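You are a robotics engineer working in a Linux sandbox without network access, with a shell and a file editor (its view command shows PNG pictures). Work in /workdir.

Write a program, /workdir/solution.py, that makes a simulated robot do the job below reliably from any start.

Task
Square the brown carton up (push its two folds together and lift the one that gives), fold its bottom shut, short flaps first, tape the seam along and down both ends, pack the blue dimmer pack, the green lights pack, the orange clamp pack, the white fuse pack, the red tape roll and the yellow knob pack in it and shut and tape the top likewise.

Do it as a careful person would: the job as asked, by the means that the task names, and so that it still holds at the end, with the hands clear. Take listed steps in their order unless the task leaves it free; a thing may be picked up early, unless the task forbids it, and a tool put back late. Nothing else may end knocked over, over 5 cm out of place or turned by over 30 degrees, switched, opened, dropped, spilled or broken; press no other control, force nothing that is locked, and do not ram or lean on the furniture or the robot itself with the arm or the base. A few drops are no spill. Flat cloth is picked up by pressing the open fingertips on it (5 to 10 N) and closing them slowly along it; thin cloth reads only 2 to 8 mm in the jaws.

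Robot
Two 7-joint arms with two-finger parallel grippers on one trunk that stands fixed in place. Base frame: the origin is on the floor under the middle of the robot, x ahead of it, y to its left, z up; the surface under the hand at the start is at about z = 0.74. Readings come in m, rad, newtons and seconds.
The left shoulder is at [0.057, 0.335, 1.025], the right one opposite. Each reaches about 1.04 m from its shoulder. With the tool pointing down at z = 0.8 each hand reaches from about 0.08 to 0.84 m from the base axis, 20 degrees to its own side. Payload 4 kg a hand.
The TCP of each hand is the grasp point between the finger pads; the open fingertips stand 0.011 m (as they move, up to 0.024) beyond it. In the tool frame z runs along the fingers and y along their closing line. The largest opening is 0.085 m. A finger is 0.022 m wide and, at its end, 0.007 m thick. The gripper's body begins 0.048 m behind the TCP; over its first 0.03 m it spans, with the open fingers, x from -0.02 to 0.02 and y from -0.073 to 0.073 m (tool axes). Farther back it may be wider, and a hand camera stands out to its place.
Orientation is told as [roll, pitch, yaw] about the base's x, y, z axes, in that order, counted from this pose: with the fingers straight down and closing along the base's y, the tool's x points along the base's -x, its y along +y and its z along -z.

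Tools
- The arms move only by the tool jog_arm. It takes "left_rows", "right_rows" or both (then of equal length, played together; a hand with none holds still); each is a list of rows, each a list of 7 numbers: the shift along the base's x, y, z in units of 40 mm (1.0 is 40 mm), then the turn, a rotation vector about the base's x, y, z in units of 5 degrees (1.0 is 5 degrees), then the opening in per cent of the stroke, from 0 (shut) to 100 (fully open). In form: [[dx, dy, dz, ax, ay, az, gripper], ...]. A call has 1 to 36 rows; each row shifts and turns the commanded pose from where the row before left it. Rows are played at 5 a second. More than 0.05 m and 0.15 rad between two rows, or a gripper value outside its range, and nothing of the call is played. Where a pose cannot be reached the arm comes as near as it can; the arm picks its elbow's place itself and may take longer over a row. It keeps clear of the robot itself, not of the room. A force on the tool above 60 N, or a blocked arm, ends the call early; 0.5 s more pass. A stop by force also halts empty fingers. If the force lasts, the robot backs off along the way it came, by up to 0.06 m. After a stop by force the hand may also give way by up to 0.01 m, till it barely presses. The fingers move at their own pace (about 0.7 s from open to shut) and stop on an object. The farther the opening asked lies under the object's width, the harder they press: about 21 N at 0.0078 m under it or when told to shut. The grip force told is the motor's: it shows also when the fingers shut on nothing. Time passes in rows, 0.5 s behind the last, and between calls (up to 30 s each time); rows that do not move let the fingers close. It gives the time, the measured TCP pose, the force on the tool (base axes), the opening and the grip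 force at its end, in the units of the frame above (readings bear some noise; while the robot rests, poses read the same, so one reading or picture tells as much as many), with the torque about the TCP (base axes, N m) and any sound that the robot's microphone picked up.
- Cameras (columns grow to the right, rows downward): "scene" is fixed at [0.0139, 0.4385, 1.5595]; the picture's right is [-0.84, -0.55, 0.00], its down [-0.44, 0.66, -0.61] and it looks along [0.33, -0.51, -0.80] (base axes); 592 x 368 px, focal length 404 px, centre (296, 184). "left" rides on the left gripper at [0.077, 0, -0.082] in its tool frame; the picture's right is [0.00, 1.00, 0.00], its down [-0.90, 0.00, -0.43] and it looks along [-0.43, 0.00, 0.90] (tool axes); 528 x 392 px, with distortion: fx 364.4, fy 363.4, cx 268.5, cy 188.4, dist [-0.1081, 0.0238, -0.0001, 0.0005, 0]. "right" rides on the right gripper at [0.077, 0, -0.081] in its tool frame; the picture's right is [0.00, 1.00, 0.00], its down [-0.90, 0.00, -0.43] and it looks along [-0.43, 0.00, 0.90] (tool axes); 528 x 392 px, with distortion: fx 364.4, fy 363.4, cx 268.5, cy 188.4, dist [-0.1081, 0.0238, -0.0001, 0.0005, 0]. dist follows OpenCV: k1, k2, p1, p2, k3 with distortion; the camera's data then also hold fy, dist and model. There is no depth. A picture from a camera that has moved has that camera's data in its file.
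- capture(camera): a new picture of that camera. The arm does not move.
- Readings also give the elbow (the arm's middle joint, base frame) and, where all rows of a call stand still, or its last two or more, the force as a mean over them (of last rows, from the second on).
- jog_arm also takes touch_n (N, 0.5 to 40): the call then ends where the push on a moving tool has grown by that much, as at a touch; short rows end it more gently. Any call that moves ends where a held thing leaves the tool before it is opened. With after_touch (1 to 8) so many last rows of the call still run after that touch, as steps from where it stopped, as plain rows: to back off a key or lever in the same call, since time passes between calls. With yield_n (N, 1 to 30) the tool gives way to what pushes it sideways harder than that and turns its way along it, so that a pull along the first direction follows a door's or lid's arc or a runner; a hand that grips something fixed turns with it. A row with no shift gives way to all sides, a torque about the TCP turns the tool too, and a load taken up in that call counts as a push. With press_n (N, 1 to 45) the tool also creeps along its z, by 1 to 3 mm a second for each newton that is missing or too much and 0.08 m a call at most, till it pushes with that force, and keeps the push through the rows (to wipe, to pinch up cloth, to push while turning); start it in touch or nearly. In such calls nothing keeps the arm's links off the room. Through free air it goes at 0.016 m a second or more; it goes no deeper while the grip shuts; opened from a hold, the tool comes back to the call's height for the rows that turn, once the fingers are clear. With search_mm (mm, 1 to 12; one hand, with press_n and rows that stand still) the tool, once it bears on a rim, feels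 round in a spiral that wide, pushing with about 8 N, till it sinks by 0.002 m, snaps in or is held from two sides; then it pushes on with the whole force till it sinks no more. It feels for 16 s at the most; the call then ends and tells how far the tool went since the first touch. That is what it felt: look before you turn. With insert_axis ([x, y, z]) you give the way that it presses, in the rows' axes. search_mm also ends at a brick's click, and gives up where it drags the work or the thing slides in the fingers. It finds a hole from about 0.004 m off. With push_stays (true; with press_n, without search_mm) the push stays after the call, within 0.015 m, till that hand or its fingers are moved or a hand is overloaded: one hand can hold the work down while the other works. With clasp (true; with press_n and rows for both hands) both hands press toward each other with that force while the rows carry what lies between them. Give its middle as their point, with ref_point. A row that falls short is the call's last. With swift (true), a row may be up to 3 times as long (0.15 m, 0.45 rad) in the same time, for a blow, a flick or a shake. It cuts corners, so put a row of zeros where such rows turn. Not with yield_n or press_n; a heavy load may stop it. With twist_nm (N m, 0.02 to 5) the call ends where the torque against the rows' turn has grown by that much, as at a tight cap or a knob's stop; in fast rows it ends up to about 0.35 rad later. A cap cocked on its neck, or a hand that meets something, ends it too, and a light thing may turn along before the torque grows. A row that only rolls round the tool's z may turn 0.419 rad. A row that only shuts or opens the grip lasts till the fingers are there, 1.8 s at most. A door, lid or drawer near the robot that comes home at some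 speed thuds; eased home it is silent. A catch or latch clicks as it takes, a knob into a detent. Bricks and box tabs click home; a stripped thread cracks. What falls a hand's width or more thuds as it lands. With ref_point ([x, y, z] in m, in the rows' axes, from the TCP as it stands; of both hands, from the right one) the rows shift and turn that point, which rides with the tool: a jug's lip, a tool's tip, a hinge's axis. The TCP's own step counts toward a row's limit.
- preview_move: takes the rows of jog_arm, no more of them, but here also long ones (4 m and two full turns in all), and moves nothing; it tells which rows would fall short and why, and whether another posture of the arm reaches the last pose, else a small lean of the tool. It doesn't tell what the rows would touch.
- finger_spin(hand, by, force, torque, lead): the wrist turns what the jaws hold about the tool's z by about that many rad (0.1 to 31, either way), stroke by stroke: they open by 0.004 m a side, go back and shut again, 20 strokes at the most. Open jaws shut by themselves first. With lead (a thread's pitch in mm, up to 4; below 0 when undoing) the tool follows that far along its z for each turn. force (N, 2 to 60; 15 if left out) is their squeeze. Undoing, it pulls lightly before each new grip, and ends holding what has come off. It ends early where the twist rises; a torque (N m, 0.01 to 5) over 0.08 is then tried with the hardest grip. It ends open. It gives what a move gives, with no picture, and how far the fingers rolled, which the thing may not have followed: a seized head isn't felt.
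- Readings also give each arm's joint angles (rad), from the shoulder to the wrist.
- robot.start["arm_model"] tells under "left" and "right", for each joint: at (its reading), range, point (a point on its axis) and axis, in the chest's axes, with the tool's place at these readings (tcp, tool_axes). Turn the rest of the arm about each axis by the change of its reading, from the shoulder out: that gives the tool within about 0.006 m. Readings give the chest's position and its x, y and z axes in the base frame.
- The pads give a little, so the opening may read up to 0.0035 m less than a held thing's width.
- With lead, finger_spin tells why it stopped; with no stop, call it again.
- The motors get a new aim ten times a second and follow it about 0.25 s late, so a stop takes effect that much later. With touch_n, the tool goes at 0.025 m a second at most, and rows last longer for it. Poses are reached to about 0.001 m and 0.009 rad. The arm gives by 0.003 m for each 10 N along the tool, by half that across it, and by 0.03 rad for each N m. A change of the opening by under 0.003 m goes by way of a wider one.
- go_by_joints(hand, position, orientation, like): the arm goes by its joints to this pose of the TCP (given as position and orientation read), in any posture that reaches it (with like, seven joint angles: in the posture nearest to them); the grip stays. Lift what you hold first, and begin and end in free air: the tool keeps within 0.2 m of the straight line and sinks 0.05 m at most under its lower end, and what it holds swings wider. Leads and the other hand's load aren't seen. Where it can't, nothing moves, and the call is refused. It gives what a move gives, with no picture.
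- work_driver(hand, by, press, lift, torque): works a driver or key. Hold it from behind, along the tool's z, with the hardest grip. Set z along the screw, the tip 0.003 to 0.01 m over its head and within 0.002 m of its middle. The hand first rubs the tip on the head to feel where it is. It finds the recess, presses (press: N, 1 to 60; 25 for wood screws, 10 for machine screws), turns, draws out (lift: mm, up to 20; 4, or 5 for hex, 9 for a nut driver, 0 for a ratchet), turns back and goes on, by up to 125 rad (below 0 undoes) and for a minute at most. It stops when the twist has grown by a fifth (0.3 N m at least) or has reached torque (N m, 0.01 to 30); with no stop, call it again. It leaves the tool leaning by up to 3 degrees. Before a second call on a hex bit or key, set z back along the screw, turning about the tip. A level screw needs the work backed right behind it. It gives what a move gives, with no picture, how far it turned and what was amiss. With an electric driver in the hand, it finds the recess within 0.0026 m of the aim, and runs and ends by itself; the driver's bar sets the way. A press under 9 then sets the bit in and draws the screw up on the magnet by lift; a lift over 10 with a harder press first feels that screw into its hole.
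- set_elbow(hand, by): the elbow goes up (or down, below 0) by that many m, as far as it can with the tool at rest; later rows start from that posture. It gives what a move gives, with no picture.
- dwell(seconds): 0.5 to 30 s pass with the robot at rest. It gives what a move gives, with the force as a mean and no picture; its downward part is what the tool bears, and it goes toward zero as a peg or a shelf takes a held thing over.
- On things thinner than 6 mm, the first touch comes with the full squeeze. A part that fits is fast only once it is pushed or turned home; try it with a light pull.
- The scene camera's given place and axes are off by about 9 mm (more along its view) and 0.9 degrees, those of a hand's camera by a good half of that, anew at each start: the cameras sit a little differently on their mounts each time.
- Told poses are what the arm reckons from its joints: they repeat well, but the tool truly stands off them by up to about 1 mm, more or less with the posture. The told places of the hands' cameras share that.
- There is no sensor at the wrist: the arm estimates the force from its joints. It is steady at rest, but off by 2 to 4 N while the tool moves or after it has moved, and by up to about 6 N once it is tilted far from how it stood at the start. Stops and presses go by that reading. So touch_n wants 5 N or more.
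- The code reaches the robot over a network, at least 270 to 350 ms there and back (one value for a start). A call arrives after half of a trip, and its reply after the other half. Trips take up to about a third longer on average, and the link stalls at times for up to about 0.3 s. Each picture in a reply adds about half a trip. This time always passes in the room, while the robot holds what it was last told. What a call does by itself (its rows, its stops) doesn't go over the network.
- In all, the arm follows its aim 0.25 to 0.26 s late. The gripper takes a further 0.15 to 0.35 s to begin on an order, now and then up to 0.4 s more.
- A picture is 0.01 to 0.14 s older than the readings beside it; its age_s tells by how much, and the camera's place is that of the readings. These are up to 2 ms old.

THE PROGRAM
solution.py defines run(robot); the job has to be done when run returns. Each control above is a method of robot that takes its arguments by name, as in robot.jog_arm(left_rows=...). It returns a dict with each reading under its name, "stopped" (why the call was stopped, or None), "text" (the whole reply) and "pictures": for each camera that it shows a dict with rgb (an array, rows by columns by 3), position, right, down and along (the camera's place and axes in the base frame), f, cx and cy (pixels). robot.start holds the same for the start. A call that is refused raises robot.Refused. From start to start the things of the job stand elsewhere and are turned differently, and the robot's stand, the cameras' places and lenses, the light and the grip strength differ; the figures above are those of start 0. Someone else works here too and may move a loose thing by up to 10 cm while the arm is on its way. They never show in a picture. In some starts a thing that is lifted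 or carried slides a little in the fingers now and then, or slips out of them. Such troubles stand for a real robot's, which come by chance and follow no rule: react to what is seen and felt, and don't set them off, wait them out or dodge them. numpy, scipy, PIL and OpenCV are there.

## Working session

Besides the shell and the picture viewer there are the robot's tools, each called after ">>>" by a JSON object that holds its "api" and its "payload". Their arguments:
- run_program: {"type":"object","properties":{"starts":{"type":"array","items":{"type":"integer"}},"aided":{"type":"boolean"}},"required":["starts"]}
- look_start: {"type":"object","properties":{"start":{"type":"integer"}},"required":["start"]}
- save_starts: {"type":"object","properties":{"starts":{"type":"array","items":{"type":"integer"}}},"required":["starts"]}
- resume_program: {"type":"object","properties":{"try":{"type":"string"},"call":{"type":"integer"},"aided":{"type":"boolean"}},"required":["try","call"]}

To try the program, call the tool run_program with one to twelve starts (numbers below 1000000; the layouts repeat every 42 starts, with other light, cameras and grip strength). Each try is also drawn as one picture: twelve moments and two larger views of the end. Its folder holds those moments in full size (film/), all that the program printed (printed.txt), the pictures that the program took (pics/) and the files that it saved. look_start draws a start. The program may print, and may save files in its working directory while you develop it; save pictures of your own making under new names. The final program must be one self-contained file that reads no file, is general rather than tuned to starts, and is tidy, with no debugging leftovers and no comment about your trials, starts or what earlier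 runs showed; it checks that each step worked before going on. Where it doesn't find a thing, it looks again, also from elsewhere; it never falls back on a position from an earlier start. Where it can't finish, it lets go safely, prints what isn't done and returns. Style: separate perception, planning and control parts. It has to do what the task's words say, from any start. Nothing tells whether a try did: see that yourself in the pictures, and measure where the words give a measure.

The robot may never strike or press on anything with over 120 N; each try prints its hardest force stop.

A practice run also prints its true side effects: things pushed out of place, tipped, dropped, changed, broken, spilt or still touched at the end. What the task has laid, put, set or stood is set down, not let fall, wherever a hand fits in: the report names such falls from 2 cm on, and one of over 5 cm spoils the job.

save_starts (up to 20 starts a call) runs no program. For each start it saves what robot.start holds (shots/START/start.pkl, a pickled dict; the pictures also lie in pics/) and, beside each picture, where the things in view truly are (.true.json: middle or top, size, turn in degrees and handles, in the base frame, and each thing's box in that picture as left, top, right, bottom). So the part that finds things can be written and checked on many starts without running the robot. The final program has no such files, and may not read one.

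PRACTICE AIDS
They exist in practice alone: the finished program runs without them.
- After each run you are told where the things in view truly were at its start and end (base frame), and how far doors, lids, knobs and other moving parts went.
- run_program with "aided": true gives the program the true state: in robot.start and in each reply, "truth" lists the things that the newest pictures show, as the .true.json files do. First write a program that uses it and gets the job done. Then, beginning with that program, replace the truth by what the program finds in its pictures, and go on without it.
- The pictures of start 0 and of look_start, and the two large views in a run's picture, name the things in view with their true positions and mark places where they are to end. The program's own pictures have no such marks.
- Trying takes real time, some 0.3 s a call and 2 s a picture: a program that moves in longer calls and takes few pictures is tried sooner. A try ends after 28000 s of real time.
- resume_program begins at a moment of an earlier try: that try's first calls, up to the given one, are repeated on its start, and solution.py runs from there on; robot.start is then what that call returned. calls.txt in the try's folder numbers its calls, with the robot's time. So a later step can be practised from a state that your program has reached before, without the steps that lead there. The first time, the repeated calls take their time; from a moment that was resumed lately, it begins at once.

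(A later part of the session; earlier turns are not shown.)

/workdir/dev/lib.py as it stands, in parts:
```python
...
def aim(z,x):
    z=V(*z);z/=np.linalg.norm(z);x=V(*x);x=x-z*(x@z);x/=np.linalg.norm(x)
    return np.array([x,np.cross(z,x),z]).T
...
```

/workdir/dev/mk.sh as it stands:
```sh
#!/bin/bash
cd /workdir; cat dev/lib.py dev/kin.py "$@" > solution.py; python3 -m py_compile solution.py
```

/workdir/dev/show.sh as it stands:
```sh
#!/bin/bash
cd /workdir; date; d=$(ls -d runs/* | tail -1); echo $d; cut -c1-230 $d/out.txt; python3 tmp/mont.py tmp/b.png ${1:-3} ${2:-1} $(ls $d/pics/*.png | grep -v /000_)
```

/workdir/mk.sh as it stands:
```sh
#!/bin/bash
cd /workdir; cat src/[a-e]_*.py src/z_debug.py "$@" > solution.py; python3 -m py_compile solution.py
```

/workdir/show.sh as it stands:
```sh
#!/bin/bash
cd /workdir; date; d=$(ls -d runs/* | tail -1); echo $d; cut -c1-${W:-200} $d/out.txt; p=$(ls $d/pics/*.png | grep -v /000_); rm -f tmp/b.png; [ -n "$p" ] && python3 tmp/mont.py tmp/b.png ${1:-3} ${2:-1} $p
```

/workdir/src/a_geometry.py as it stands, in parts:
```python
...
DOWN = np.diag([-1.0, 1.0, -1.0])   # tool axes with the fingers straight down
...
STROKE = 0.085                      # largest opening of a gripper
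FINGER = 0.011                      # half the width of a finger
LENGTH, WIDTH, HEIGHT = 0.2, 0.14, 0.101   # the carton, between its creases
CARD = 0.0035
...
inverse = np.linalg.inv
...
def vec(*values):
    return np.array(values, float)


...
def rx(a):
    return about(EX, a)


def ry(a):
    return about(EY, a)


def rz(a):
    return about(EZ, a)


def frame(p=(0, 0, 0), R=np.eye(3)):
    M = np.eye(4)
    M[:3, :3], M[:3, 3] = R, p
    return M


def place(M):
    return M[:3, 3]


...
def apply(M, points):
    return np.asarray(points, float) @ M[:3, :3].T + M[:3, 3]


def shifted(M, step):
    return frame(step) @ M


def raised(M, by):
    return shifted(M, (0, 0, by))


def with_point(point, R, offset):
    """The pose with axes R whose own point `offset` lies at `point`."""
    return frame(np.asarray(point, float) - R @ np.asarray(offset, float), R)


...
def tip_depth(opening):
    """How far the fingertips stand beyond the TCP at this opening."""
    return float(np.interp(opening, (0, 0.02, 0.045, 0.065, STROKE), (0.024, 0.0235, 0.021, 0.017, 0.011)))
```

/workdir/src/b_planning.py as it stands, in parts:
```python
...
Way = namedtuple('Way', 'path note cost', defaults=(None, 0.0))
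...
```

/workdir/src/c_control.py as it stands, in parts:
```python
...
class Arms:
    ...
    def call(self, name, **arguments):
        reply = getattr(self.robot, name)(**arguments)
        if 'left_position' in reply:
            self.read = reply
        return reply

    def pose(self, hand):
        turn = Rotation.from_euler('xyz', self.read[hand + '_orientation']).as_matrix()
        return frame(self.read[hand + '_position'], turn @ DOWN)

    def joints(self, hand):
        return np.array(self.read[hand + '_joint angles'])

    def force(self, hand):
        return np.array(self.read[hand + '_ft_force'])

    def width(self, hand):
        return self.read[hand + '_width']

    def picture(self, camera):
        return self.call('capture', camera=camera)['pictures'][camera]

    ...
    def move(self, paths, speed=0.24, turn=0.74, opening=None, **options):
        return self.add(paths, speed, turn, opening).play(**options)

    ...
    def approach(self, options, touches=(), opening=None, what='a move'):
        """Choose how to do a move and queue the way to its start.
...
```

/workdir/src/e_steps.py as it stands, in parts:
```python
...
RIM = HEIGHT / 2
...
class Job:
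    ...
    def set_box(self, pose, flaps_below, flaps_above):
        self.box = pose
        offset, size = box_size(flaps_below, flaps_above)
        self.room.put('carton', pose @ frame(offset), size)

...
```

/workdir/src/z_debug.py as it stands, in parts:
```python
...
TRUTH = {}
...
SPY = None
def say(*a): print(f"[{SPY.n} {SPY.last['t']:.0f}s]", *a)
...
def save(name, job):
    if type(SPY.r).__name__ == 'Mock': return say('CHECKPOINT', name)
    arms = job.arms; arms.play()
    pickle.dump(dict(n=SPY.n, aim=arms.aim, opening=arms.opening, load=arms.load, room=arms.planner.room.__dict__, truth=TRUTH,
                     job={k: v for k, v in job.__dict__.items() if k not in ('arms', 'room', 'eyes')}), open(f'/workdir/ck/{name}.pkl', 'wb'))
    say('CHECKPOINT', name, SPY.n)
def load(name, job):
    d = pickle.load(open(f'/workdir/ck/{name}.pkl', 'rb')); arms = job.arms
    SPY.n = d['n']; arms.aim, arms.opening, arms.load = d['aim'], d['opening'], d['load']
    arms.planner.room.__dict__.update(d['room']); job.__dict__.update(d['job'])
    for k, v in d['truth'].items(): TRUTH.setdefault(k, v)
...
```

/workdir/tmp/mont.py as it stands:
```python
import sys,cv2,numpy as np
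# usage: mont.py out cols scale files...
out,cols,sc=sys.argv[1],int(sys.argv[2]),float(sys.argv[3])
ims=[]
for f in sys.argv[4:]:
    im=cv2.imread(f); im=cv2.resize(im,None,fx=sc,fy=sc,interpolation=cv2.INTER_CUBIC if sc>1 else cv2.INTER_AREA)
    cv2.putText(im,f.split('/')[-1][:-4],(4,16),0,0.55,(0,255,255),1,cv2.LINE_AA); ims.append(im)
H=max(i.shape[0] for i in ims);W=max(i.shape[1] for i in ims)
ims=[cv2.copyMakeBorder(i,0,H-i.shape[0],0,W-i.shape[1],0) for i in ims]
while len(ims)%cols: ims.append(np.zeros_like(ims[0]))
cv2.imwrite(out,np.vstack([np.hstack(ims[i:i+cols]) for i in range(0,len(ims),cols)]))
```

```bash
cd /workdir; cat > dev/x10.py <<'E'
def gun_pose(arms,GT):
    """true gun pose in hand, in-plane too"""
    arms.picture('right'); G=arms.pose('right')@inverse(GT); g=TRUTH['blue tape gun']
    c=apply(inverse(G),g['centre']); h=apply(inverse(G),g['handles'][0])
    print('      gun centre',((c-vec(-0.1415,0.0505,0))*1000).round(1),'handle',(h*1000).round(1),'age',SPY.n-g['at'])
def main(robot):
    job=Job(robot); arms=job.arms; load('gun',job); GT=job.GT
    B=job.box; job.set_box(B,1,0)
    top=RIM+CARD/2; end=LENGTH/2+CARD; r=0.012
    def W(x,z,phi): return B@frame((x,0,z),ry(phi)@rx(90))@GT
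    def rep(t,pic=False):
        if pic: arms.picture('scene')
        G=inverse(B)@arms.pose('right')@inverse(GT); R=B[:3,:3].T; c=TRUTH['brown carton']
        say(t,'roller',((place(G)-vec(0,0,top))*1000).round(1),'F',(R@arms.force('right')).round(1),'M',(R@arms.read['right_wrist_torque']).round(2),'FL',(R@arms.force('left')).round(1),'w%.1f'%(1000*arms.width('right')),'g',arms.read['right_grasp_force'],c['centre'],c['yaw'],c['tilt'])
    rep('held')
    path=[W(end+r+0.02,top+0.06,86),W(end+r+0.015,top-0.055,86),W(end+r,top-0.055,86),W(end+r,top+r,86),W(0.02,top+r,86)]
    arms.approach({'right':[Way(path)]},('carton',))
    arms.move({'right':path[1]},speed=0.1); rep('before'); gun_pose(arms,GT); save('far',job)
    for d in (0,-0.004,-0.008,-0.012,-0.018,-0.026):
        arms.move({'right':W(end+r+d,top-0.055,86)},speed=0.03); rep(f'press {d}'); gun_pose(arms,GT)
    arms.move({'right':W(end+r+d,top-0.03,86)},speed=0.04); rep('up')
    arms.move({'right':W(end+r+d,top-0.012,86)},speed=0.04); rep('up',1); gun_pose(arms,GT)
    arms.move({'right':[W(end+r-0.003,top+0.004,86),W(end+0.003,top+r,86),W(end-0.006,top+r-0.001,86),W(end-0.016,top+r-0.004,86)]},speed=0.03); rep('corner'); gun_pose(arms,GT)
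    arms.move({'right':W(0.03,top+r-0.004,86)},speed=0.05); rep('half',1); gun_pose(arms,GT)
E
./mk.sh dev/x0.py dev/x10.py
```

```text
(no output)
```

>>> {"api": "resume_program", "payload": {"try": "040_start61", "call": 67, "aided": true}}

```text
start 61: the program ran to its end; ended at 197 s after 25 calls; force stops 0; side effects: carton back bottom is still touched; carton front bottom is still touched; ct gun is still touched; picture: runs/041_start61/film.png
truly, at the start (base frame, m): brown carton middle [0.37, -0.125, 0.742], turned -90.0 degrees; blue dimmer pack middle [0.49, 0.192, 0.771], turned -88.0 degrees; brown carton inside top [0.325, -0.125, 0.813], turned -90.0 degrees; green lights pack middle [0.49, 0.086, 0.771], turned -92.0 degrees; orange clamp pack middle [0.39, 0.192, 0.766], turned -93.0 degrees; white fuse pack middle [0.39, 0.086, 0.762], turned -86.0 degrees; red tape roll middle [0.292, 0.192, 0.76], turned -90.0 degrees; yellow knob pack middle [0.292, 0.086, 0.765], turned -94.0 degrees; carton leaflet middle [0.66, -0.195, 0.873], turned -90.0 degrees; brown carton front top flap middle [0.456, -0.125, 0.742], turned to 0.0 degrees (shut 90.0, open 0.0); brown carton left top flap middle [0.452, -0.095, 0.748], turned to 0.0 degrees (shut 90.0, open 0.0); brown carton back top flap middle [0.456, -0.265, 0.751], turned to 0.0 degrees (shut 90.0, open 0.0); brown carton left wall middle [0.37, -0.095, 0.748], turned to 2.0 degrees (shut 90.0, open 0.0); brown carton back wall middle [0.37, -0.265, 0.751], turned to 178.0 degrees (shut 90.0, open 0.0); goods board middle [0.39, 0.14, 0.745], turned -90.0 degrees; brown carton left bottom flap middle [0.288, -0.095, 0.748], turned to 0.0 degrees (shut 90.0, open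 0.0)
truly, at the end (base frame, m): brown carton middle [0.35, -0.114, 0.861], turned -138.0 degrees; blue dimmer pack middle [0.49, 0.192, 0.771], turned -88.0 degrees; brown carton inside top [0.398, -0.168, 0.906], turned -138.0 degrees; green lights pack middle [0.49, 0.086, 0.771], turned -92.0 degrees; orange clamp pack middle [0.39, 0.192, 0.766], turned -93.0 degrees; red tape roll middle [0.292, 0.192, 0.76], turned -90.0 degrees; yellow knob pack middle [0.292, 0.086, 0.765], turned -94.0 degrees; brown carton right bottom flap middle [0.347, -0.215, 0.905], turned to 95.3 degrees (shut 90.0, open 0.0); brown carton back bottom flap middle [0.417, -0.199, 0.912], turned to 90.3 degrees (shut 90.0, open 0.0); brown carton front bottom flap middle [0.374, -0.141, 0.912], turned to 90.3 degrees (shut 90.0, open 0.0); blue tape gun middle [0.452, -0.12, 1.071], turned 35.0 degrees; brown carton right wall middle [0.319, -0.238, 0.861], turned to 87.2 degrees (shut 90.0, open 0.0); brown carton back wall middle [0.44, -0.226, 0.861], turned to 92.8 degrees (shut 90.0, open 0.0); brown carton left bottom flap middle [0.444, -0.125, 0.908], turned to 90.0 degrees (shut 90.0, open 0.0); brown carton right top flap middle [0.319, -0.237, 0.779], turned to -0.0 degrees (shut 90.0, open 0.0); brown carton back top flap middle [0.44, -0.225, 0.775], turned to 1.7 degrees (shut 90.0, open 0.0)
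truly, parts that move: brown carton front top flap turns from 90 (shut) to 0 (open) degrees: 0 at the start, -2.2 to 0.8 on the way, -0.7 at the end; brown carton left top flap turns from 90 (shut) to 0 (open) degrees: 0 at the start, 0 to 0 on the way, 0 at the end; brown carton back top flap turns from 90 (shut) to 0 (open) degrees: 0 at the start, 0 to 2 on the way, 1.7 at the end; brown carton left wall turns from 90 (shut) to 0 (open) degrees: 2 at the start, 2 to 87.2 on the way, 87.2 at the end; brown carton back wall turns from 90 (shut) to 0 (open) degrees: 178 at the start, 92.8 to 178 on the way, 92.8 at the end; brown carton left bottom flap turns from 90 (shut) to 0 (open) degrees: 0 at the start, 0 to 145 on the way, 90 at the end; brown carton front bottom flap turns from 90 (shut) to 0 (open) degrees: 0.1 at the start, -1.5 to 90.4 on the way, 90.3 at the end; brown carton back bottom flap turns from 90 (shut) to 0 (open) degrees: 0 at the start, -1.5 to 90.5 on the way, 90.3 at the end
```

```bash
cd /workdir; W=200 ./show.sh 4 0.8
```

```text
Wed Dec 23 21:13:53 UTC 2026
runs/041_start61
[67 166s] held roller [-163.6 -402.2   38.6] F [-0.2 -0.9 -3.1] M [0.17 0.18 0.11] FL [ 3.  -1.2 14.9] w22.0 g 22.6 [0.351, -0.112, 0.861] -138.0 90
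[67 166s]   plan 0.1s cost 3.9 [('r', '2.7', 0, 0, [2.9, -1.1, 1.5, 0.7, 0.3, 1.9, -1.7])]
[70 176s] before roller [130.8   0.3 -55.5] F [ 0.4 -2.5 -4.9] M [0.42 0.31 0.5 ] FL [ 2.7 -0.3 13.8] w22.0 g 22.9 [0.351, -0.112, 0.861] -138.0 90
      gun centre [-0.5 -0.2  1.2] handle [-235.5   32.8    1.1] age 0
[71 176s] CHECKPOINT far 71
[72 178s] press 0 roller [115.6  -0.1 -55.2] F [ 1.  -2.  -4.9] M [0.5  0.36 0.39] FL [ 2.8 -0.1 13.7] w22.0 g 22.9 [0.351, -0.112, 0.861] -138.0 90
      gun centre [-0.2  0.1  0.8] handle [-235.1   33.2    0.7] age 0
[74 180s] press -0.004 roller [114.6  -0.5 -55.1] F [ 3.2 -2.1 -6. ] M [0.48 0.22 0.49] FL [ 2.6 -0.2 13.7] w22.0 g 23.1 [0.351, -0.112, 0.861] -138.0 90
      gun centre [-0.7 -0.2  0.6] handle [-235.9   33.2    1.4] age 0
[76 181s] press -0.008 roller [114.    0.  -55.1] F [ 4.7 -2.1 -4.4] M [ 0.4  -0.26  0.24] FL [ 2.6  0.1 13.5] w22.0 g 22.8 [0.351, -0.112, 0.861] -138.0 90
      gun centre [-0.1  0.9  1.1] handle [-235.7   33.3    1.3] age 0
[78 183s] press -0.012 roller [111.9   0.2 -55.3] F [ 7.  -2.  -5.7] M [ 0.69 -0.58  0.43] FL [ 2.5 -0.  13.5] w22.0 g 23.3 [0.351, -0.113, 0.861] -138.0 90
      gun centre [-1.   0.9  0.6] handle [-235.9   33.4    1.4] age 0
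[80 184s] press -0.018 roller [108.7   0.8 -55.2] F [ 6.3 -1.8 -5.4] M [ 0.65 -0.89  0.2 ] FL [ 1.2 -0.8 12.9] w22.4 g 22.6 [0.35, -0.114, 0.861] -138.0 90
      gun centre [-0.6  1.   1.1] handle [-235.8   32.9    0.5] age 0
[82 186s] press -0.026 roller [101.3   0.7 -54.6] F [ 8.4 -2.2 -6. ] M [ 0.66 -0.72  0.48] FL [ 0.7 -0.7 12.5] w23.7 g 23.1 [0.35, -0.114, 0.861] -138.0 90
      gun centre [-1.6  3.8  0.6] handle [-235.3   31.4    0.2] age 0
  [84] TEXT ['heard: rip']
[84 188s] up roller [ 99.9  -1.  -30.6] F [ 6.9 -2.8 -5.7] M [ 0.34 -0.94  0.28] FL [ 0.5 -0.8 12.7] w23.7 g 22.6 [0.35, -0.114, 0.861] -138.0 90
  [85] TEXT ['heard: rip']
[86 189s] up roller [ 99.6  -1.3 -12.7] F [ 6.6 -2.1 -6.1] M [ 0.31 -0.83  0.16] FL [-0.2 -1.1 12.6] w23.7 g 22.7 [0.35, -0.114, 0.862] -138.0 90
      gun centre [-1.9  4.1  0.4] handle [-235.4   31.9   -0.1] age 0
  [88] TEXT ['heard: rip']
[88 193s] corner roller [91.6  1.1 12.6] F [ 3.  -2.5  4. ] M [0.57 0.02 0.29] FL [ 0.6 -0.7 12.6] w22.0 g 22.3 [0.35, -0.114, 0.861] -138.0 90
      gun centre [0.3 0.8 1.3] handle [-234.1   33.1    0.4] age 0
  [90] TEXT ['heard: rip']
[91 196s] half roller [31.9  0.4 12.6] F [ 2.4 -1.7  3.1] M [0.7  0.38 0.48] FL [ 1.3 -0.4 12.2] w22.0 g 23.4 [0.35, -0.114, 0.861] -138.0 90
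      gun centre [0.  1.4 1.3] handle [-234.2   33.7    1.2] age 0
```

```bash
cd /workdir; cat > dev/x11.py <<'E'
def gun_pose(arms,GT):
    """true gun pose in hand, in-plane too"""
    arms.picture('right'); G=arms.pose('right')@inverse(GT); g=TRUTH['blue tape gun']
    c=apply(inverse(G),g['centre']); h=apply(inverse(G),g['handles'][0])
    print('      gun centre',((c-vec(-0.1415,0.0505,0))*1000).round(1),'handle',(h*1000).round(1),'age',SPY.n-g['at'])
def main(robot):
    job=Job(robot); arms=job.arms; load('far',job); GT=job.GT
    B=job.box
    top=RIM+CARD/2; end=LENGTH/2+CARD; r=0.012
    def W(x,z,phi): return B@frame((x,0,z),ry(phi)@rx(90))@GT
    def rep(t,pic=False):
        if pic: arms.picture('scene')
        G=inverse(B)@arms.pose('right')@inverse(GT); R=B[:3,:3].T; c=TRUTH['brown carton']
        say(t,'roller',((place(G)-vec(0,0,top))*1000).round(1),'F',(R@arms.force('right')).round(1),'M',(R@arms.read['right_wrist_torque']).round(2),'FL',(R@arms.force('left')).round(1),'w%.1f'%(1000*arms.width('right')),c['centre'],c['yaw'],c['tilt'],arms.joints('right').round(2))
    def elbow():
        r=arms.call('set_elbow',hand='right',by=0.3); print('  after',arms.joints('right'),arms.read['right_elbow'],r['stopped']); rep('elbow')
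    d=-0.014
    arms.move({'right':W(end+r+d,top-0.055,86)},speed=0.03); rep(f'press {d}')
    arms.move({'right':W(end+r+d,top-0.010,86)},speed=0.04); rep('up')
    arms.move({'right':[W(end+r-0.005,top+0.004,86),W(end+0.003,top+r,86),W(end-0.006,top+r-0.001,86),W(end-0.016,top+r-0.004,86)]},speed=0.03); rep('corner')
    arms.move({'right':W(0.03,top+r-0.004,86)},speed=0.05); rep('half')
    arms.move({'left':[raised(arms.aim['left'],0.03),shifted(raised(arms.aim['left'],0.05),B[:3,1]*0.18)]},speed=0.15,opening={'left':STROKE}); rep('off',1)
    elbow()
    for x,phi,p in ((0.0,74,0.004),(-0.03,62,0.006),(-0.06,50,0.008),(-0.09,38,0.010)):
        arms.move({'right':W(x,top+r-p,phi)},speed=0.05,turn=0.3); rep(f'x {x}')
    rep('',1); gun_pose(arms,GT)
    elbow()
    hold=lambda z: B@with_point((0.045,0.02,top+z),rx(-30)@rz(-90)@DOWN,(FINGER,0,tip_depth(0.04)))
    arms.move({'left':hold(0.03)},opening={'left':0.04}); arms.move({'left':hold(-0.007)},speed=0.04); rep('hold',1)
    save('near',job)
    phi=35
    arms.move({'right':[W(-end+0.002,top+r-0.004,phi),W(-end-0.012,top+r-0.001,phi),W(-end-r-0.009,top+0.002,phi),W(-end-r-0.008,top-0.016,phi)]},speed=0.03); rep('corner')
    arms.move({'right':W(-end-r+0.008,top-0.016,phi)},speed=0.03); rep('in'); gun_pose(arms,GT)
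    for z in (-0.03,-0.045,-0.06):
        arms.move({'right':W(-end-r+0.008,top+z,phi)},speed=0.03); rep(f'z {z}')
    rep('',1); gun_pose(arms,GT); save('leg',job)
    for phi in (40,45,50,55,60):
        arms.move({'right':W(-end-r+0.008,top-0.06,phi)},speed=0.03,turn=0.2); rep(f'phi {phi}')
    rep('',1)
    for x,z in ((0.005,-0.06),(0.02,-0.06),(0.04,-0.06)):
        arms.move({'right':W(-end-r-x,top+z,55)},speed=0.03); rep(f'away {x}')
    rep('',1); gun_pose(arms,GT)
    arms.move({'right':W(-end-r-0.04,top+0.05,70)},speed=0.05); rep('gone',1); save('cut',job)
E
./mk.sh dev/x0.py dev/x11.py
```

```text
(no output)
```

>>> {"api": "resume_program", "payload": {"try": "041_start61", "call": 71, "aided": true}}

```text
start 61: the program ran to its end; ended at 239 s after 38 calls; force stops 0; side effects: carton front bottom is still touched; ct gun is still touched; picture: runs/042_start61/film.png
truly, at the start (base frame, m): brown carton middle [0.37, -0.125, 0.742], turned -90.0 degrees; blue dimmer pack middle [0.49, 0.192, 0.771], turned -88.0 degrees; brown carton inside top [0.325, -0.125, 0.813], turned -90.0 degrees; green lights pack middle [0.49, 0.086, 0.771], turned -92.0 degrees; orange clamp pack middle [0.39, 0.192, 0.766], turned -93.0 degrees; white fuse pack middle [0.39, 0.086, 0.762], turned -86.0 degrees; red tape roll middle [0.292, 0.192, 0.76], turned -90.0 degrees; yellow knob pack middle [0.292, 0.086, 0.765], turned -94.0 degrees; carton leaflet middle [0.66, -0.195, 0.873], turned -90.0 degrees; brown carton front top flap middle [0.456, -0.125, 0.742], turned to 0.0 degrees (shut 90.0, open 0.0); brown carton left top flap middle [0.452, -0.095, 0.748], turned to 0.0 degrees (shut 90.0, open 0.0); brown carton back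 top flap middle [0.456, -0.265, 0.751], turned to 0.0 degrees (shut 90.0, open 0.0); brown carton left wall middle [0.37, -0.095, 0.748], turned to 2.0 degrees (shut 90.0, open 0.0); brown carton back wall middle [0.37, -0.265, 0.751], turned to 178.0 degrees (shut 90.0, open 0.0); goods board middle [0.39, 0.14, 0.745], turned -90.0 degrees; brown carton left bottom flap middle [0.288, -0.095, 0.748], turned to 0.0 degrees (shut 90.0, open 0.0)
truly, at the end (base frame, m): brown carton middle [0.356, -0.109, 0.861], turned -137.0 degrees; brown carton inside top [0.404, -0.162, 0.906], turned -137.0 degrees; green lights pack middle [0.49, 0.086, 0.771], turned -92.0 degrees; orange clamp pack middle [0.39, 0.192, 0.766], turned -93.0 degrees; white fuse pack middle [0.39, 0.086, 0.762], turned -86.0 degrees; red tape roll middle [0.292, 0.192, 0.76], turned -90.0 degrees; yellow knob pack middle [0.292, 0.086, 0.765], turned -94.0 degrees; brown carton left bottom flap middle [0.45, -0.118, 0.908], turned to 90.0 degrees (shut 90.0, open 0.0); brown carton front bottom flap middle [0.38, -0.135, 0.912], turned to 90.4 degrees (shut 90.0, open 0.0); brown carton back bottom flap middle [0.424, -0.193, 0.912], turned to 90.1 degrees (shut 90.0, open 0.0); blue tape gun middle [0.285, -0.277, 1.109], turned 38.0 degrees; brown carton left wall middle [0.477, -0.095, 0.861], turned to 87.3 degrees (shut 90.0, open 0.0); brown carton right bottom flap middle [0.354, -0.21, 0.905], turned to 95.3 degrees (shut 90.0, open 0.0); brown carton back wall middle [0.448, -0.219, 0.861], turned to 92.7 degrees (shut 90.0, open 0.0); brown carton right wall middle [0.327, -0.233, 0.861], turned to 87.3 degrees (shut 90.0, open 0.0); brown carton left top flap middle [0.477, -0.095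, 0.779], turned to 0.0 degrees (shut 90.0, open 0.0)
truly, parts that move: brown carton front top flap turns from 90 (shut) to 0 (open) degrees: 0 at the start, -0.3 to 0.2 on the way, 0.2 at the end; brown carton left top flap turns from 90 (shut) to 0 (open) degrees: 0 at the start, 0 to 0 on the way, 0 at the end; brown carton back top flap turns from 90 (shut) to 0 (open) degrees: 0 at the start, 0 to 0 on the way, 0 at the end; brown carton left wall turns from 90 (shut) to 0 (open) degrees: 2 at the start, 2 to 87.3 on the way, 87.3 at the end; brown carton back wall turns from 90 (shut) to 0 (open) degrees: 178 at the start, 92.7 to 178 on the way, 92.7 at the end; brown carton left bottom flap turns from 90 (shut) to 0 (open) degrees: 0 at the start, 0 to 90.6 on the way, 90 at the end; brown carton right bottom flap turns from 90 (shut) to 0 (open) degrees: 95.4 at the start, 95.3 to 95.4 on the way, 95.3 at the end; brown carton back bottom flap turns from 90 (shut) to 0 (open) degrees: 88.5 at the start, 88.5 to 90.3 on the way, 90.1 at the end
```

```bash
cd /workdir; W=220 ./show.sh 4 0.8
```

```text
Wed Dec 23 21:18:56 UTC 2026
runs/042_start61
[72 179s] press -0.014 roller [111.2  -0.9 -54.9] F [ 6.3 -2.4 -4.1] M [ 0.41 -0.5   0.26] FL [ 2.  -0.7 13.6] w22.0 [0.351, -0.113, 0.861] -138.0 90 [ 2.68 -1.22  1.52  1.19  0.31  1.58 -1.64]
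  [73] TEXT ['heard: rip']
[73 181s] up roller [109.7  -1.8 -10.1] F [ 5.7 -2.6 -6.1] M [ 0.42 -0.52  0.2 ] FL [ 1.6 -0.3 13.3] w22.4 [0.351, -0.113, 0.862] -138.0 90 [ 2.7  -1.15  1.51  1.09  0.27  1.66 -1.67]
  [74] TEXT ['heard: rip']
[74 183s] corner roller [88.8 -0.4 12.2] F [ 3.8 -0.6  3.8] M [0.37 0.42 0.61] FL [ 2.6  0.1 12.8] w22.0 [0.351, -0.113, 0.861] -138.0 90 [ 2.69 -1.12  1.5   1.09  0.23  1.71 -1.71]
  [75] TEXT ['heard: rip, rip']
[75 185s] half roller [31.6 -0.4 11.9] F [ 2.4 -1.8  3. ] M [0.6  0.38 0.44] FL [ 2.5  0.1 12.3] w22.0 [0.351, -0.113, 0.861] -138.0 90 [ 2.52 -1.1   1.44  1.29  0.19  1.65 -1.71]
[77 188s] off roller [31.3 -0.3 11.9] F [ 2.5 -2.   4.3] M [0.52 0.44 0.53] FL [ 2.1 -1.4  0.2] w22.0 [0.351, -0.113, 0.861] -138.0 90 [ 2.52 -1.1   1.45  1.28  0.19  1.65 -1.71]
  [78] TEXT ['right hand out of reach, approached as far as the arm can: row 1']
  after [ 2.838 -0.602  2.658  1.272 -0.552  1.824 -0.976] [0.2898, -0.3841, 1.3728] None
[78 192s] elbow roller [30.9  1.3 11.7] F [ 2.6 -0.7  4.7] M [0.59 0.48 0.49] FL [ 2.2 -0.9  0.7] w22.0 [0.35, -0.112, 0.861] -138.0 90 [ 2.84 -0.6   2.66  1.27 -0.55  1.82 -0.98]
  [79] TEXT ['heard: rip']
[79 194s] x 0.0 roller [ 4.2 -0.4 11.5] F [ 1.7 -2.   4.7] M [0.53 0.08 0.5 ] FL [2.4 0.4 0.5] w22.0 [0.35, -0.112, 0.861] -138.0 90 [ 2.45 -0.48  2.4   1.58 -0.53  1.69 -0.69]
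  [80] TEXT ['heard: rip']
[80 197s] x -0.03 roller [-24.5  -0.6  10.9] F [ 2.6 -3.1  6. ] M [ 0.63 -0.47  0.67] FL [3.7 0.3 0.4] w22.0 [0.35, -0.112, 0.861] -138.0 90 [ 2.16 -0.37  2.39  1.82 -0.57  1.7  -0.26]
  [81] TEXT ['heard: rip']
[81 199s] x -0.06 roller [-55.   -0.8   9.5] F [ 1.6 -4.4  3.2] M [ 0.62 -0.41  0.75] FL [3.2 0.7 0.3] w22.4 [0.35, -0.112, 0.861] -138.0 90 [ 1.9  -0.36  2.4   2.   -0.52  1.71  0.14]
  [82] TEXT ['heard: rip']
[82 201s] x -0.09 roller [-85.9  -2.    8.4] F [ 3.1 -2.5  4.4] M [ 0.28 -0.57  0.84] FL [ 2.6  0.5 -0.3] w22.4 [0.35, -0.112, 0.861] -138.0 90 [ 1.68 -0.46  2.44  2.11 -0.39  1.7   0.48]
[83 201s]  roller [-85.9  -2.    8.4] F [ 3.1 -2.5  4.4] M [ 0.28 -0.57  0.84] FL [ 2.6  0.5 -0.3] w22.4 [0.35, -0.112, 0.861] -138.0 90 [ 1.68 -0.46  2.44  2.11 -0.39  1.7   0.48]
      gun centre [-0.8  1.9  1.3] handle [-235.7   32.3   -0. ] age 0
  [85] TEXT ['right hand out of reach, approached as far as the arm can: row 1']
  after [ 1.829 -0.415  2.644  2.101 -0.401  1.744  0.574] [0.12, -0.487, 1.411] None
[85 204s] elbow roller [-85.9  -1.4   7.9] F [ 1.6 -2.3  3.3] M [ 0.42 -0.76  0.69] FL [ 3.   0.4 -0.5] w22.4 [0.35, -0.112, 0.861] -138.0 90 [ 1.83 -0.42  2.64  2.1  -0.4   1.74  0.57]
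[88 210s] hold roller [-86.4  -0.8   7.6] F [-1.2 -1.9  3.4] M [ 0.27 -0.81  0.31] FL [ 2.1  1.7 11.5] w22.4 [0.351, -0.113, 0.861] -138.0 90 [ 1.83 -0.42  2.64  2.1  -0.4   1.74  0.57]
[88 210s] CHECKPOINT near 88
  [89] TEXT ['the right upper arm leant on something, up to 36 N']
[89 214s] corner roller [-125.6   -0.8  -18.1] F [ 1.5 -4.9 -2.7] M [0.19 0.66 0.88] FL [ 1.5  1.1 10.3] w22.4 [0.352, -0.112, 0.861] -138.0 90 [ 1.66 -0.52  2.54  2.12 -0.27  1.68  0.59]
  [90] TEXT ['heard: rip']
[90 215s] in roller [-114.1   -1.4  -21.2] F [-5.3 -0.9 -4.5] M [0.14 1.11 0.33] FL [ 1.9  0.2 10.2] w22.4 [0.352, -0.112, 0.861] -138.0 90 [ 1.68 -0.51  2.52  2.13 -0.3   1.66  0.55]
      gun centre [ 4.1 -1.1  4.5] handle [-231.3   33.9    1.2] age 0
  [92] TEXT ['heard: rip']
[92 217s] z -0.03 roller [-113.6   -1.2  -34.4] F [-4.3 -4.5 -4.2] M [0.51 1.22 0.76] FL [2.  0.3 9.8] w22.7 [0.352, -0.112, 0.861] -138.0 90 [ 1.7  -0.55  2.53  2.14 -0.29  1.61  0.55]
[93 219s] z -0.045 roller [-113.5   -0.9  -50.2] F [-4.7 -0.6 -4. ] M [0.26 1.14 0.79] FL [1.9 0.  9.9] w22.7 [0.352, -0.112, 0.861] -138.0 90 [ 1.71 -0.59  2.55  2.15 -0.28  1.56  0.56]
[94 220s] z -0.06 roller [-113.6   -0.6  -64.8] F [-4.1 -1.4 -4.9] M [0.43 1.16 0.9 ] FL [ 2.   0.2 10.1] w22.7 [0.352, -0.112, 0.861] -138.0 90 [ 1.72 -0.63  2.56  2.17 -0.26  1.52  0.56]
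[95 220s]  roller [-113.6   -0.6  -64.8] F [-4.1 -1.4 -4.9] M [0.43 1.16 0.9 ] FL [ 2.   0.2 10.1] w22.7 [0.352, -0.112, 0.861] -138.0 90 [ 1.72 -0.63  2.56  2.17 -0.26  1.52  0.56]
      gun centre [ 4.  -1.5  4.7] handle [-230.9   34.2    1.7] age 0
[96 220s] CHECKPOINT leg 96
[97 222s] phi 40 roller [-113.1   -0.1  -64.6] F [-3.3 -2.6 -6.4] M [0.58 0.97 0.59] FL [ 2.3 -0.1  9.8] w22.7 [0.352, -0.112, 0.861] -138.0 90 [ 1.77 -0.56  2.54  2.15 -0.29  1.54  0.47]
[98 224s] phi 45 roller [-112.5   -0.5  -62.2] F [-4.9 -3.7 -5.5] M [0.37 0.74 0.26] FL [ 2.3 -0.4  9.1] w22.7 [0.352, -0.112, 0.861] -138.0 90 [ 1.83 -0.5   2.54  2.13 -0.33  1.57  0.38]
[99 225s] phi 50 roller [-114.5    0.1  -61.3] F [-8.6 -3.  -1.2] M [0.34 0.93 0.39] FL [3.2 0.7 9.8] w22.7 [0.354, -0.11, 0.861] -138.0 90 [ 1.89 -0.46  2.53  2.1  -0.35  1.59  0.26]
[100 227s] phi 55 roller [-117.4    0.8  -60.5] F [-13.4  -3.1   1.1] M [0.38 1.05 0.33] FL [ 6.3  0.5 10. ] w22.7 [0.357, -0.108, 0.861] -138.0 90 [ 1.95 -0.42  2.52  2.06 -0.37  1.61  0.12]
[101 228s] phi 60 roller [-119.8    0.1  -58.6] F [-15.7  -1.6   9. ] M [0.23 1.36 0.38] FL [ 7.6 -0.2  9.5] w22.7 [0.358, -0.107, 0.861] -137.0 90 [ 2.03 -0.39  2.53  2.02 -0.39  1.64  0.  ]
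[102 228s]  roller [-119.8    0.1  -58.6] F [-15.7  -1.6   9. ] M [0.23 1.36 0.38] FL [ 7.6 -0.2  9.5] w22.7 [0.358, -0.107, 0.861] -137.0 90 [ 2.03 -0.39  2.53  2.02 -0.39  1.64  0.  ]
[103 230s] away 0.005 roller [-122.    -2.5  -60.3] F [ 2.  -1.2 -5.4] M [0.48 0.39 0.65] FL [5.6 0.4 9.1] w22.4 [0.356, -0.109, 0.861] -137.0 90 [ 1.92 -0.42  2.52  2.08 -0.36  1.61  0.17]
[104 232s] away 0.02 roller [-136.8   -1.7  -60.5] F [ 0.6 -1.4 -5.3] M [0.48 0.48 0.36] FL [5.4 0.3 9.2] w22.4 [0.356, -0.109, 0.861] -137.0 90 [ 1.89 -0.41  2.56  2.08 -0.33  1.64  0.21]
[105 234s] away 0.04 roller [-156.7   -1.5  -60.7] F [ 0.9 -1.4 -4.2] M [0.39 0.47 0.58] FL [5.3 0.5 9.2] w22.4 [0.356, -0.109, 0.861] -137.0 90 [ 1.84 -0.41  2.56  2.09 -0.29  1.66  0.25]
[106 234s]  roller [-156.7   -1.5  -60.7] F [ 0.9 -1.4 -4.2] M [0.39 0.47 0.58] FL [5.3 0.5 9.2] w22.4 [0.356, -0.109, 0.861] -137.0 90 [ 1.84 -0.41  2.56  2.09 -0.29  1.66  0.25]
      gun centre [ 3.4 -1.4  5.1] handle [-232.    34.7    1.4] age 0
  [108] TEXT ['heard: snap']
[109 238s] gone roller [-155.8   -0.7   50.2] F [ 1.4 -1.3 -6.4] M [0.42 0.39 0.39] FL [ 4.7 -0.1  9.8] w22.4 [0.356, -0.109, 0.861] -137.0 90 [ 1.96 -0.21  2.44  1.78 -0.44  2.02 -0.24]
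[109 238s] CHECKPOINT cut 109
```

```bash
cd /workdir; ls runs/042_start61/pics runs/042_start61/film; python3 - <<'E'
import cv2,glob,numpy as np
fs=sorted(glob.glob('/workdir/runs/042_start61/pics/*scene.png'))
ims=[cv2.resize(cv2.imread(f)[90:330,260:560],None,fx=1.7,fy=1.7,interpolation=cv2.INTER_CUBIC) for f in fs]
while len(ims)%3: ims.append(ims[0]*0)
cv2.imwrite('/workdir/tmp/b.png',np.vstack([np.hstack(ims[i:i+3]) for i in range(0,len(ims),3)]))
E
```

```text
runs/042_start61/film:
00_166s.png
01_176s.png
02_188s.png
03_188s.png
04_199s.png
05_202s.png
06_210s.png
07_220s.png
08_228s.png
09_234s.png
10_239s.png
11_239s.png

runs/042_start61/pics:
097_right.json
097_right.png
104_scene.json
104_scene.png
111_scene.json
111_scene.png
112_right.json
112_right.png
116_scene.json
116_scene.png
119_right.json
119_right.png
123_scene.json
123_scene.png
124_right.json
124_right.png
130_scene.json
130_scene.png
134_scene.json
134_scene.png
135_right.json
135_right.png
137_scene.json
137_scene.png
```

View /workdir/tmp/b.png

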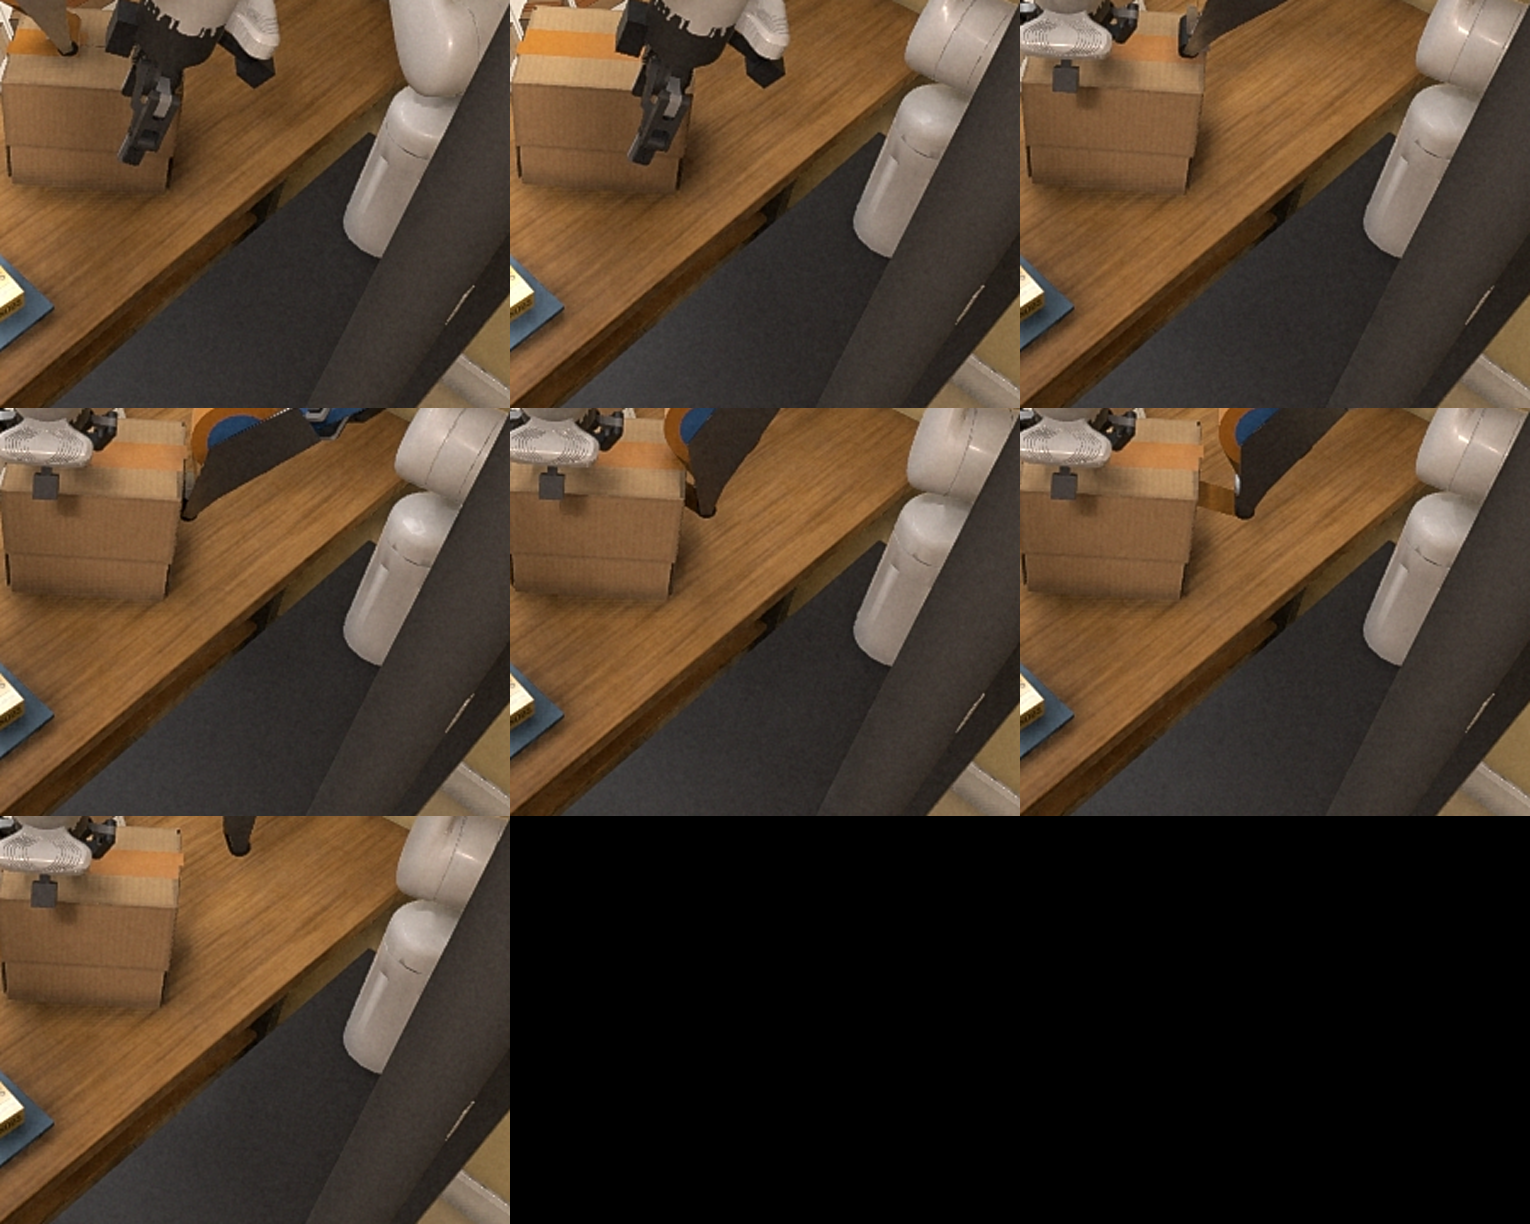

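View /workdir/runs/042_start61/film.png

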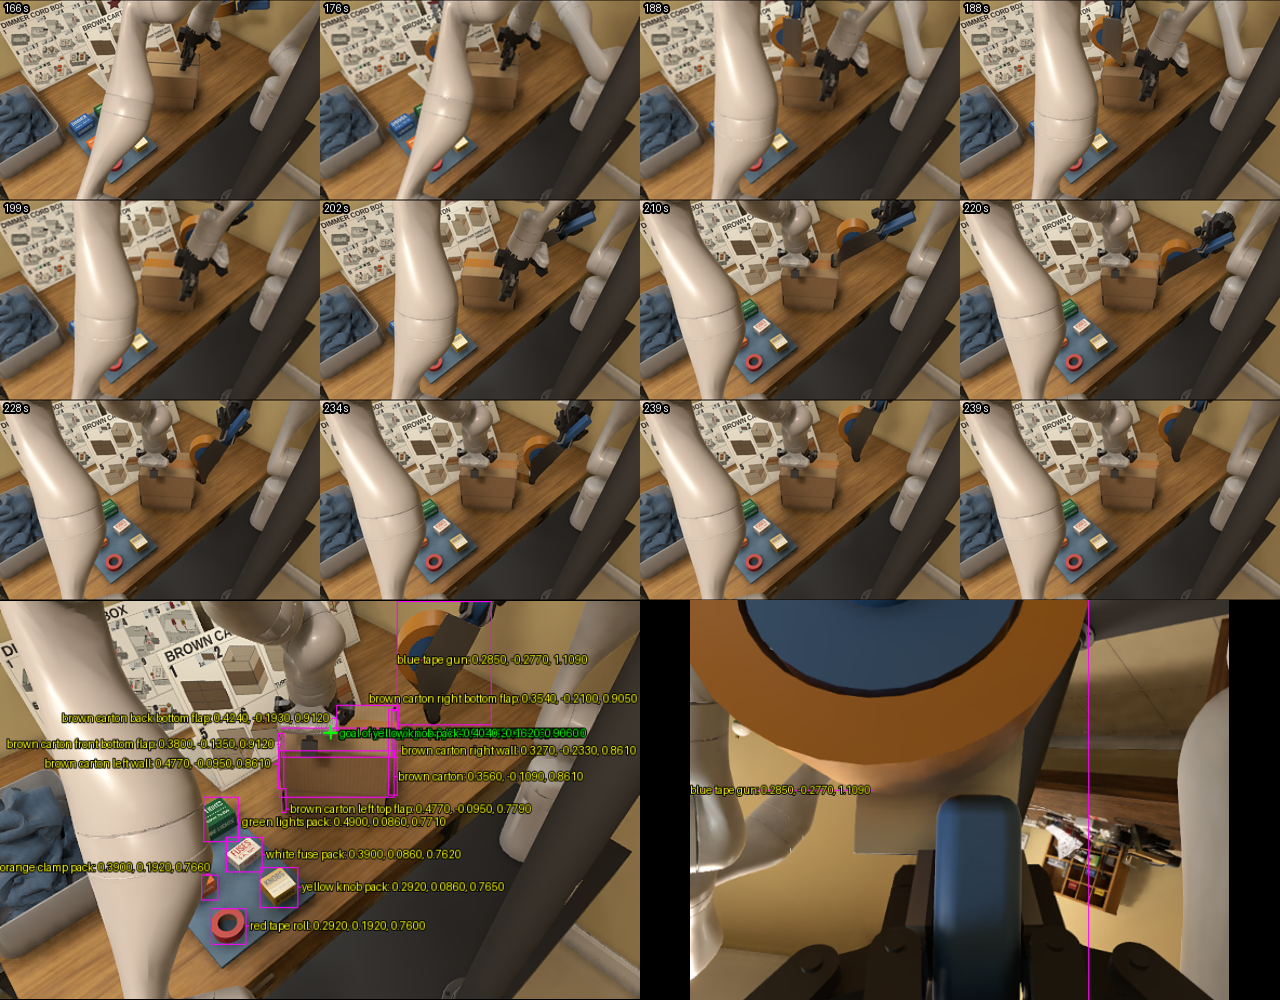

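```bash
cd /workdir; for f in $(grep -l snap runs/*/out.txt); do echo == $f; grep -B7 -A1 snap $f | cut -c1-150; done | tail -70
```

```text
== runs/028_start19/out.txt
  [79] TEXT ['stopped in row 3 (left hand): the held thing left the tool; the commanded pose is now the measured one']
[83 180s] side roller [25.8  1.3 12.4] F [-1.8 -0.3 -4.4] M [ 0.01  0.13 -0.02] FL [ 1.3  1.7 17.5] w22.1 [0.368, -0.152, 0.861] -151.0 90
[84 182s] x 0.0 roller [ 1.9  2.1 14. ] F [-1.1  0.3 -3.1] M [-0.24  0.33  0.12] FL [ 0.6  0.8 17.4] w22.1 [0.368, -0.152, 0.861] -151.0 90
[85 185s] x -0.03 roller [-29.    1.2  14.9] F [-0.5 -0.2 -3.2] M [-0.23  0.42  0.16] FL [-0.2  1.9 15.8] w22.1 [0.369, -0.153, 0.861] -151.0 90
[86 188s] x -0.06 roller [-57.9   1.   14.9] F [-1.3 -0.  -3.3] M [-0.18  0.29  0.12] FL [-0.8  0.6 15.1] w22.1 [0.369, -0.153, 0.861] -151.0 90
  [87] TEXT ['heard: snap']
[87 190s] x -0.09 roller [-88.3   1.6  14.7] F [-0.3  2.1 -2.9] M [-0.36  0.47  0.06] FL [-0.8  1.9 15.9] w22.1 [0.369, -0.153, 0.861] -151.0 90
== runs/029_start19/out.txt
[86 192s]  roller [-94.9   5.1 -39.2] F [-4.   2.2 17.6] M [ 0.22 -2.59  0.13] FL [ 1.  -1.1 10.2] w37.7 [0.361, -0.138, 0.861] -152.0 90
[87 195s] away 0.005 roller [-104.5    3.7  -46.4] F [-1.4  0.6 12.5] M [ 0.08 -2.33  0.1 ] FL [ 0.1 -1.4 11.3] w37.9 [0.362, -0.138, 0.861] -152.0 90
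  [88] TEXT ['heard: rip']
[88 196s] away 0.02 roller [-117.3    3.8  -49.9] F [ 0.3  0.8 13.4] M [-0.   -2.73  0.23] FL [-0.3 -1.1 11.1] w38.9 [0.361, -0.138, 0.861] -152.0 90
  [89] TEXT ['heard: rip']
[89 198s] away 0.04 roller [-137.2    1.3  -50.4] F [ 1.3  0.  13.9] M [-0.25 -2.54  0.26] FL [-0.  -0.7 11. ] w39.1 [0.361, -0.138, 0.861] -152.0 90
[90 198s]  roller [-137.2    1.3  -50.4] F [ 1.3  0.  13.9] M [-0.25 -2.54  0.26] FL [-0.  -0.7 11. ] w39.1 [0.361, -0.138, 0.861] -152.0 90
  [91] TEXT ['heard: snap']
[92 203s] gone roller [-154.7    0.2   98.1] F [-1.7 -0.1 -5.9] M [-0.01  0.15  0.  ] FL [ 1.  -0.3 12.3] w22.1 [0.361, -0.138, 0.861] -152.0 90
== runs/031_start19/out.txt
[80 186s] corner roller [-123.4    0.   -17. ] F [-1.2  1.  -2.6] M [-0.36  0.46  0.08] FL [ 0.5 -1.5 11. ] w22.1 [0.361, -0.138, 0.861] -152.0 90
  [81] TEXT ['heard: rip']
[81 188s] in roller [-116.1    0.3  -19. ] F [-5.9  0.9 -3.9] M [-0.11  1.03 -0.07] FL [ 0.2 -2.2 10.7] w22.1 [0.361, -0.138, 0.861] -152.0 90
  before [-0.96   0.541 -0.148  2.138 -0.389  1.827  0.529] [0.179, -0.5101, 1.386]
  [82] TEXT ['right hand out of reach, approached as far as the arm can: row 1']
  after [-0.96   0.541 -0.148  2.138 -0.389  1.827  0.529] [0.179, -0.5101, 1.386] None t: 188.7 | left_position: [0.4237, -0.1604, 0.938] | left_orie
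[82 189s] elbow roller [-115.8    0.2  -18.9] F [-5.5  0.9 -3.8] M [-0.09  0.99  0.  ] FL [ 0.4 -1.8 10.8] w22.1 [0.361, -0.138, 0.861] -152.0 90
  [83] TEXT ['heard: snap']
[83 190s] z -0.03 roller [-115.6    0.1  -33.9] F [-4.1  1.9 -3.1] M [-0.31  1.1   0.07] FL [ 0.1 -0.6 11.3] w22.3 [0.361, -0.138, 0.861] -152.0 90
  [84] TEXT ['heard: rip']
[84 192s] z -0.05 roller [-115.4    0.1  -53.1] F [-5.3 -0.7 -3.1] M [-0.28  0.95  0.04] FL [-0.1 -1.  10.9] w22.3 [0.361, -0.138, 0.861] -152.0 90
[85 192s]  roller [-115.4    0.1  -53.1] F [-5.3 -0.7 -3.1] M [-0.28  0.95  0.04] FL [-0.1 -1.  10.9] w22.3 [0.361, -0.138, 0.861] -152.0 90
[85 192s] CHECKPOINT leg 85
  [86] TEXT ['heard: snap']
[86 194s] phi 52 roller [-116.5    0.3  -53. ] F [-7.1 -0.2 -4. ] M [-0.16  1.16  0.02] FL [ 0.1 -1.2 11.2] w22.3 [0.361, -0.138, 0.861] -152.0 90
== runs/033_start19/out.txt
--- 86 -0.008
[65 155s] press roller [112.3  -0.4 -60.5] F [ 1.4 -0.5 -3. ] M [-0.23 -0.31 -0.01] FL [ 0.5 -0.1 13.9] w22.1 [0.361, -0.137, 0.861] -152.0 90
[66 157s] up roller [111.5  -0.9 -12.6] F [ 0.6  0.5 -5.1] M [-0.11 -0.34 -0.19] FL [ 0.6 -0.1 13.9] w22.1 [0.361, -0.137, 0.861] -152.0 90
--- 86 -0.012
[69 162s] press roller [110.6  -0.6 -60.2] F [ 3.8  0.7 -4.1] M [-0.12 -0.63  0.12] FL [ 0.8 -1.3 13. ] w22.1 [0.361, -0.137, 0.861] -152.0 90
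  [70] TEXT ['heard: rip']
[70 164s] up roller [109.8  -2.  -13. ] F [ 1.2  1.8 -6.8] M [ 0.06 -0.59 -0.38] FL [ 0.1 -1.5 12.9] w22.1 [0.361, -0.137, 0.861] -152.0 90
  [71] TEXT ['heard: snap']
[72 171s]   plan 0.0s cost 0.6 [('l', '0.3', 0, 1, None)]
== runs/042_start61/out.txt
[101 228s] phi 60 roller [-119.8    0.1  -58.6] F [-15.7  -1.6   9. ] M [0.23 1.36 0.38] FL [ 7.6 -0.2  9.5] w22.7 [0.358, -0.107, 0.861] -137.0 90 [ 
[102 228s]  roller [-119.8    0.1  -58.6] F [-15.7  -1.6   9. ] M [0.23 1.36 0.38] FL [ 7.6 -0.2  9.5] w22.7 [0.358, -0.107, 0.861] -137.0 90 [ 2.03 -
[103 230s] away 0.005 roller [-122.    -2.5  -60.3] F [ 2.  -1.2 -5.4] M [0.48 0.39 0.65] FL [5.6 0.4 9.1] w22.4 [0.356, -0.109, 0.861] -137.0 90 [ 1.
[104 232s] away 0.02 roller [-136.8   -1.7  -60.5] F [ 0.6 -1.4 -5.3] M [0.48 0.48 0.36] FL [5.4 0.3 9.2] w22.4 [0.356, -0.109, 0.861] -137.0 90 [ 1.8
[105 234s] away 0.04 roller [-156.7   -1.5  -60.7] F [ 0.9 -1.4 -4.2] M [0.39 0.47 0.58] FL [5.3 0.5 9.2] w22.4 [0.356, -0.109, 0.861] -137.0 90 [ 1.8
[106 234s]  roller [-156.7   -1.5  -60.7] F [ 0.9 -1.4 -4.2] M [0.39 0.47 0.58] FL [5.3 0.5 9.2] w22.4 [0.356, -0.109, 0.861] -137.0 90 [ 1.84 -0.41  
      gun centre [ 3.4 -1.4  5.1] handle [-232.    34.7    1.4] age 0
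  [108] TEXT ['heard: snap']
[109 238s] gone roller [-155.8   -0.7   50.2] F [ 1.4 -1.3 -6.4] M [0.42 0.39 0.39] FL [ 4.7 -0.1  9.8] w22.4 [0.356, -0.109, 0.861] -137.0 90 [ 1.96 
```

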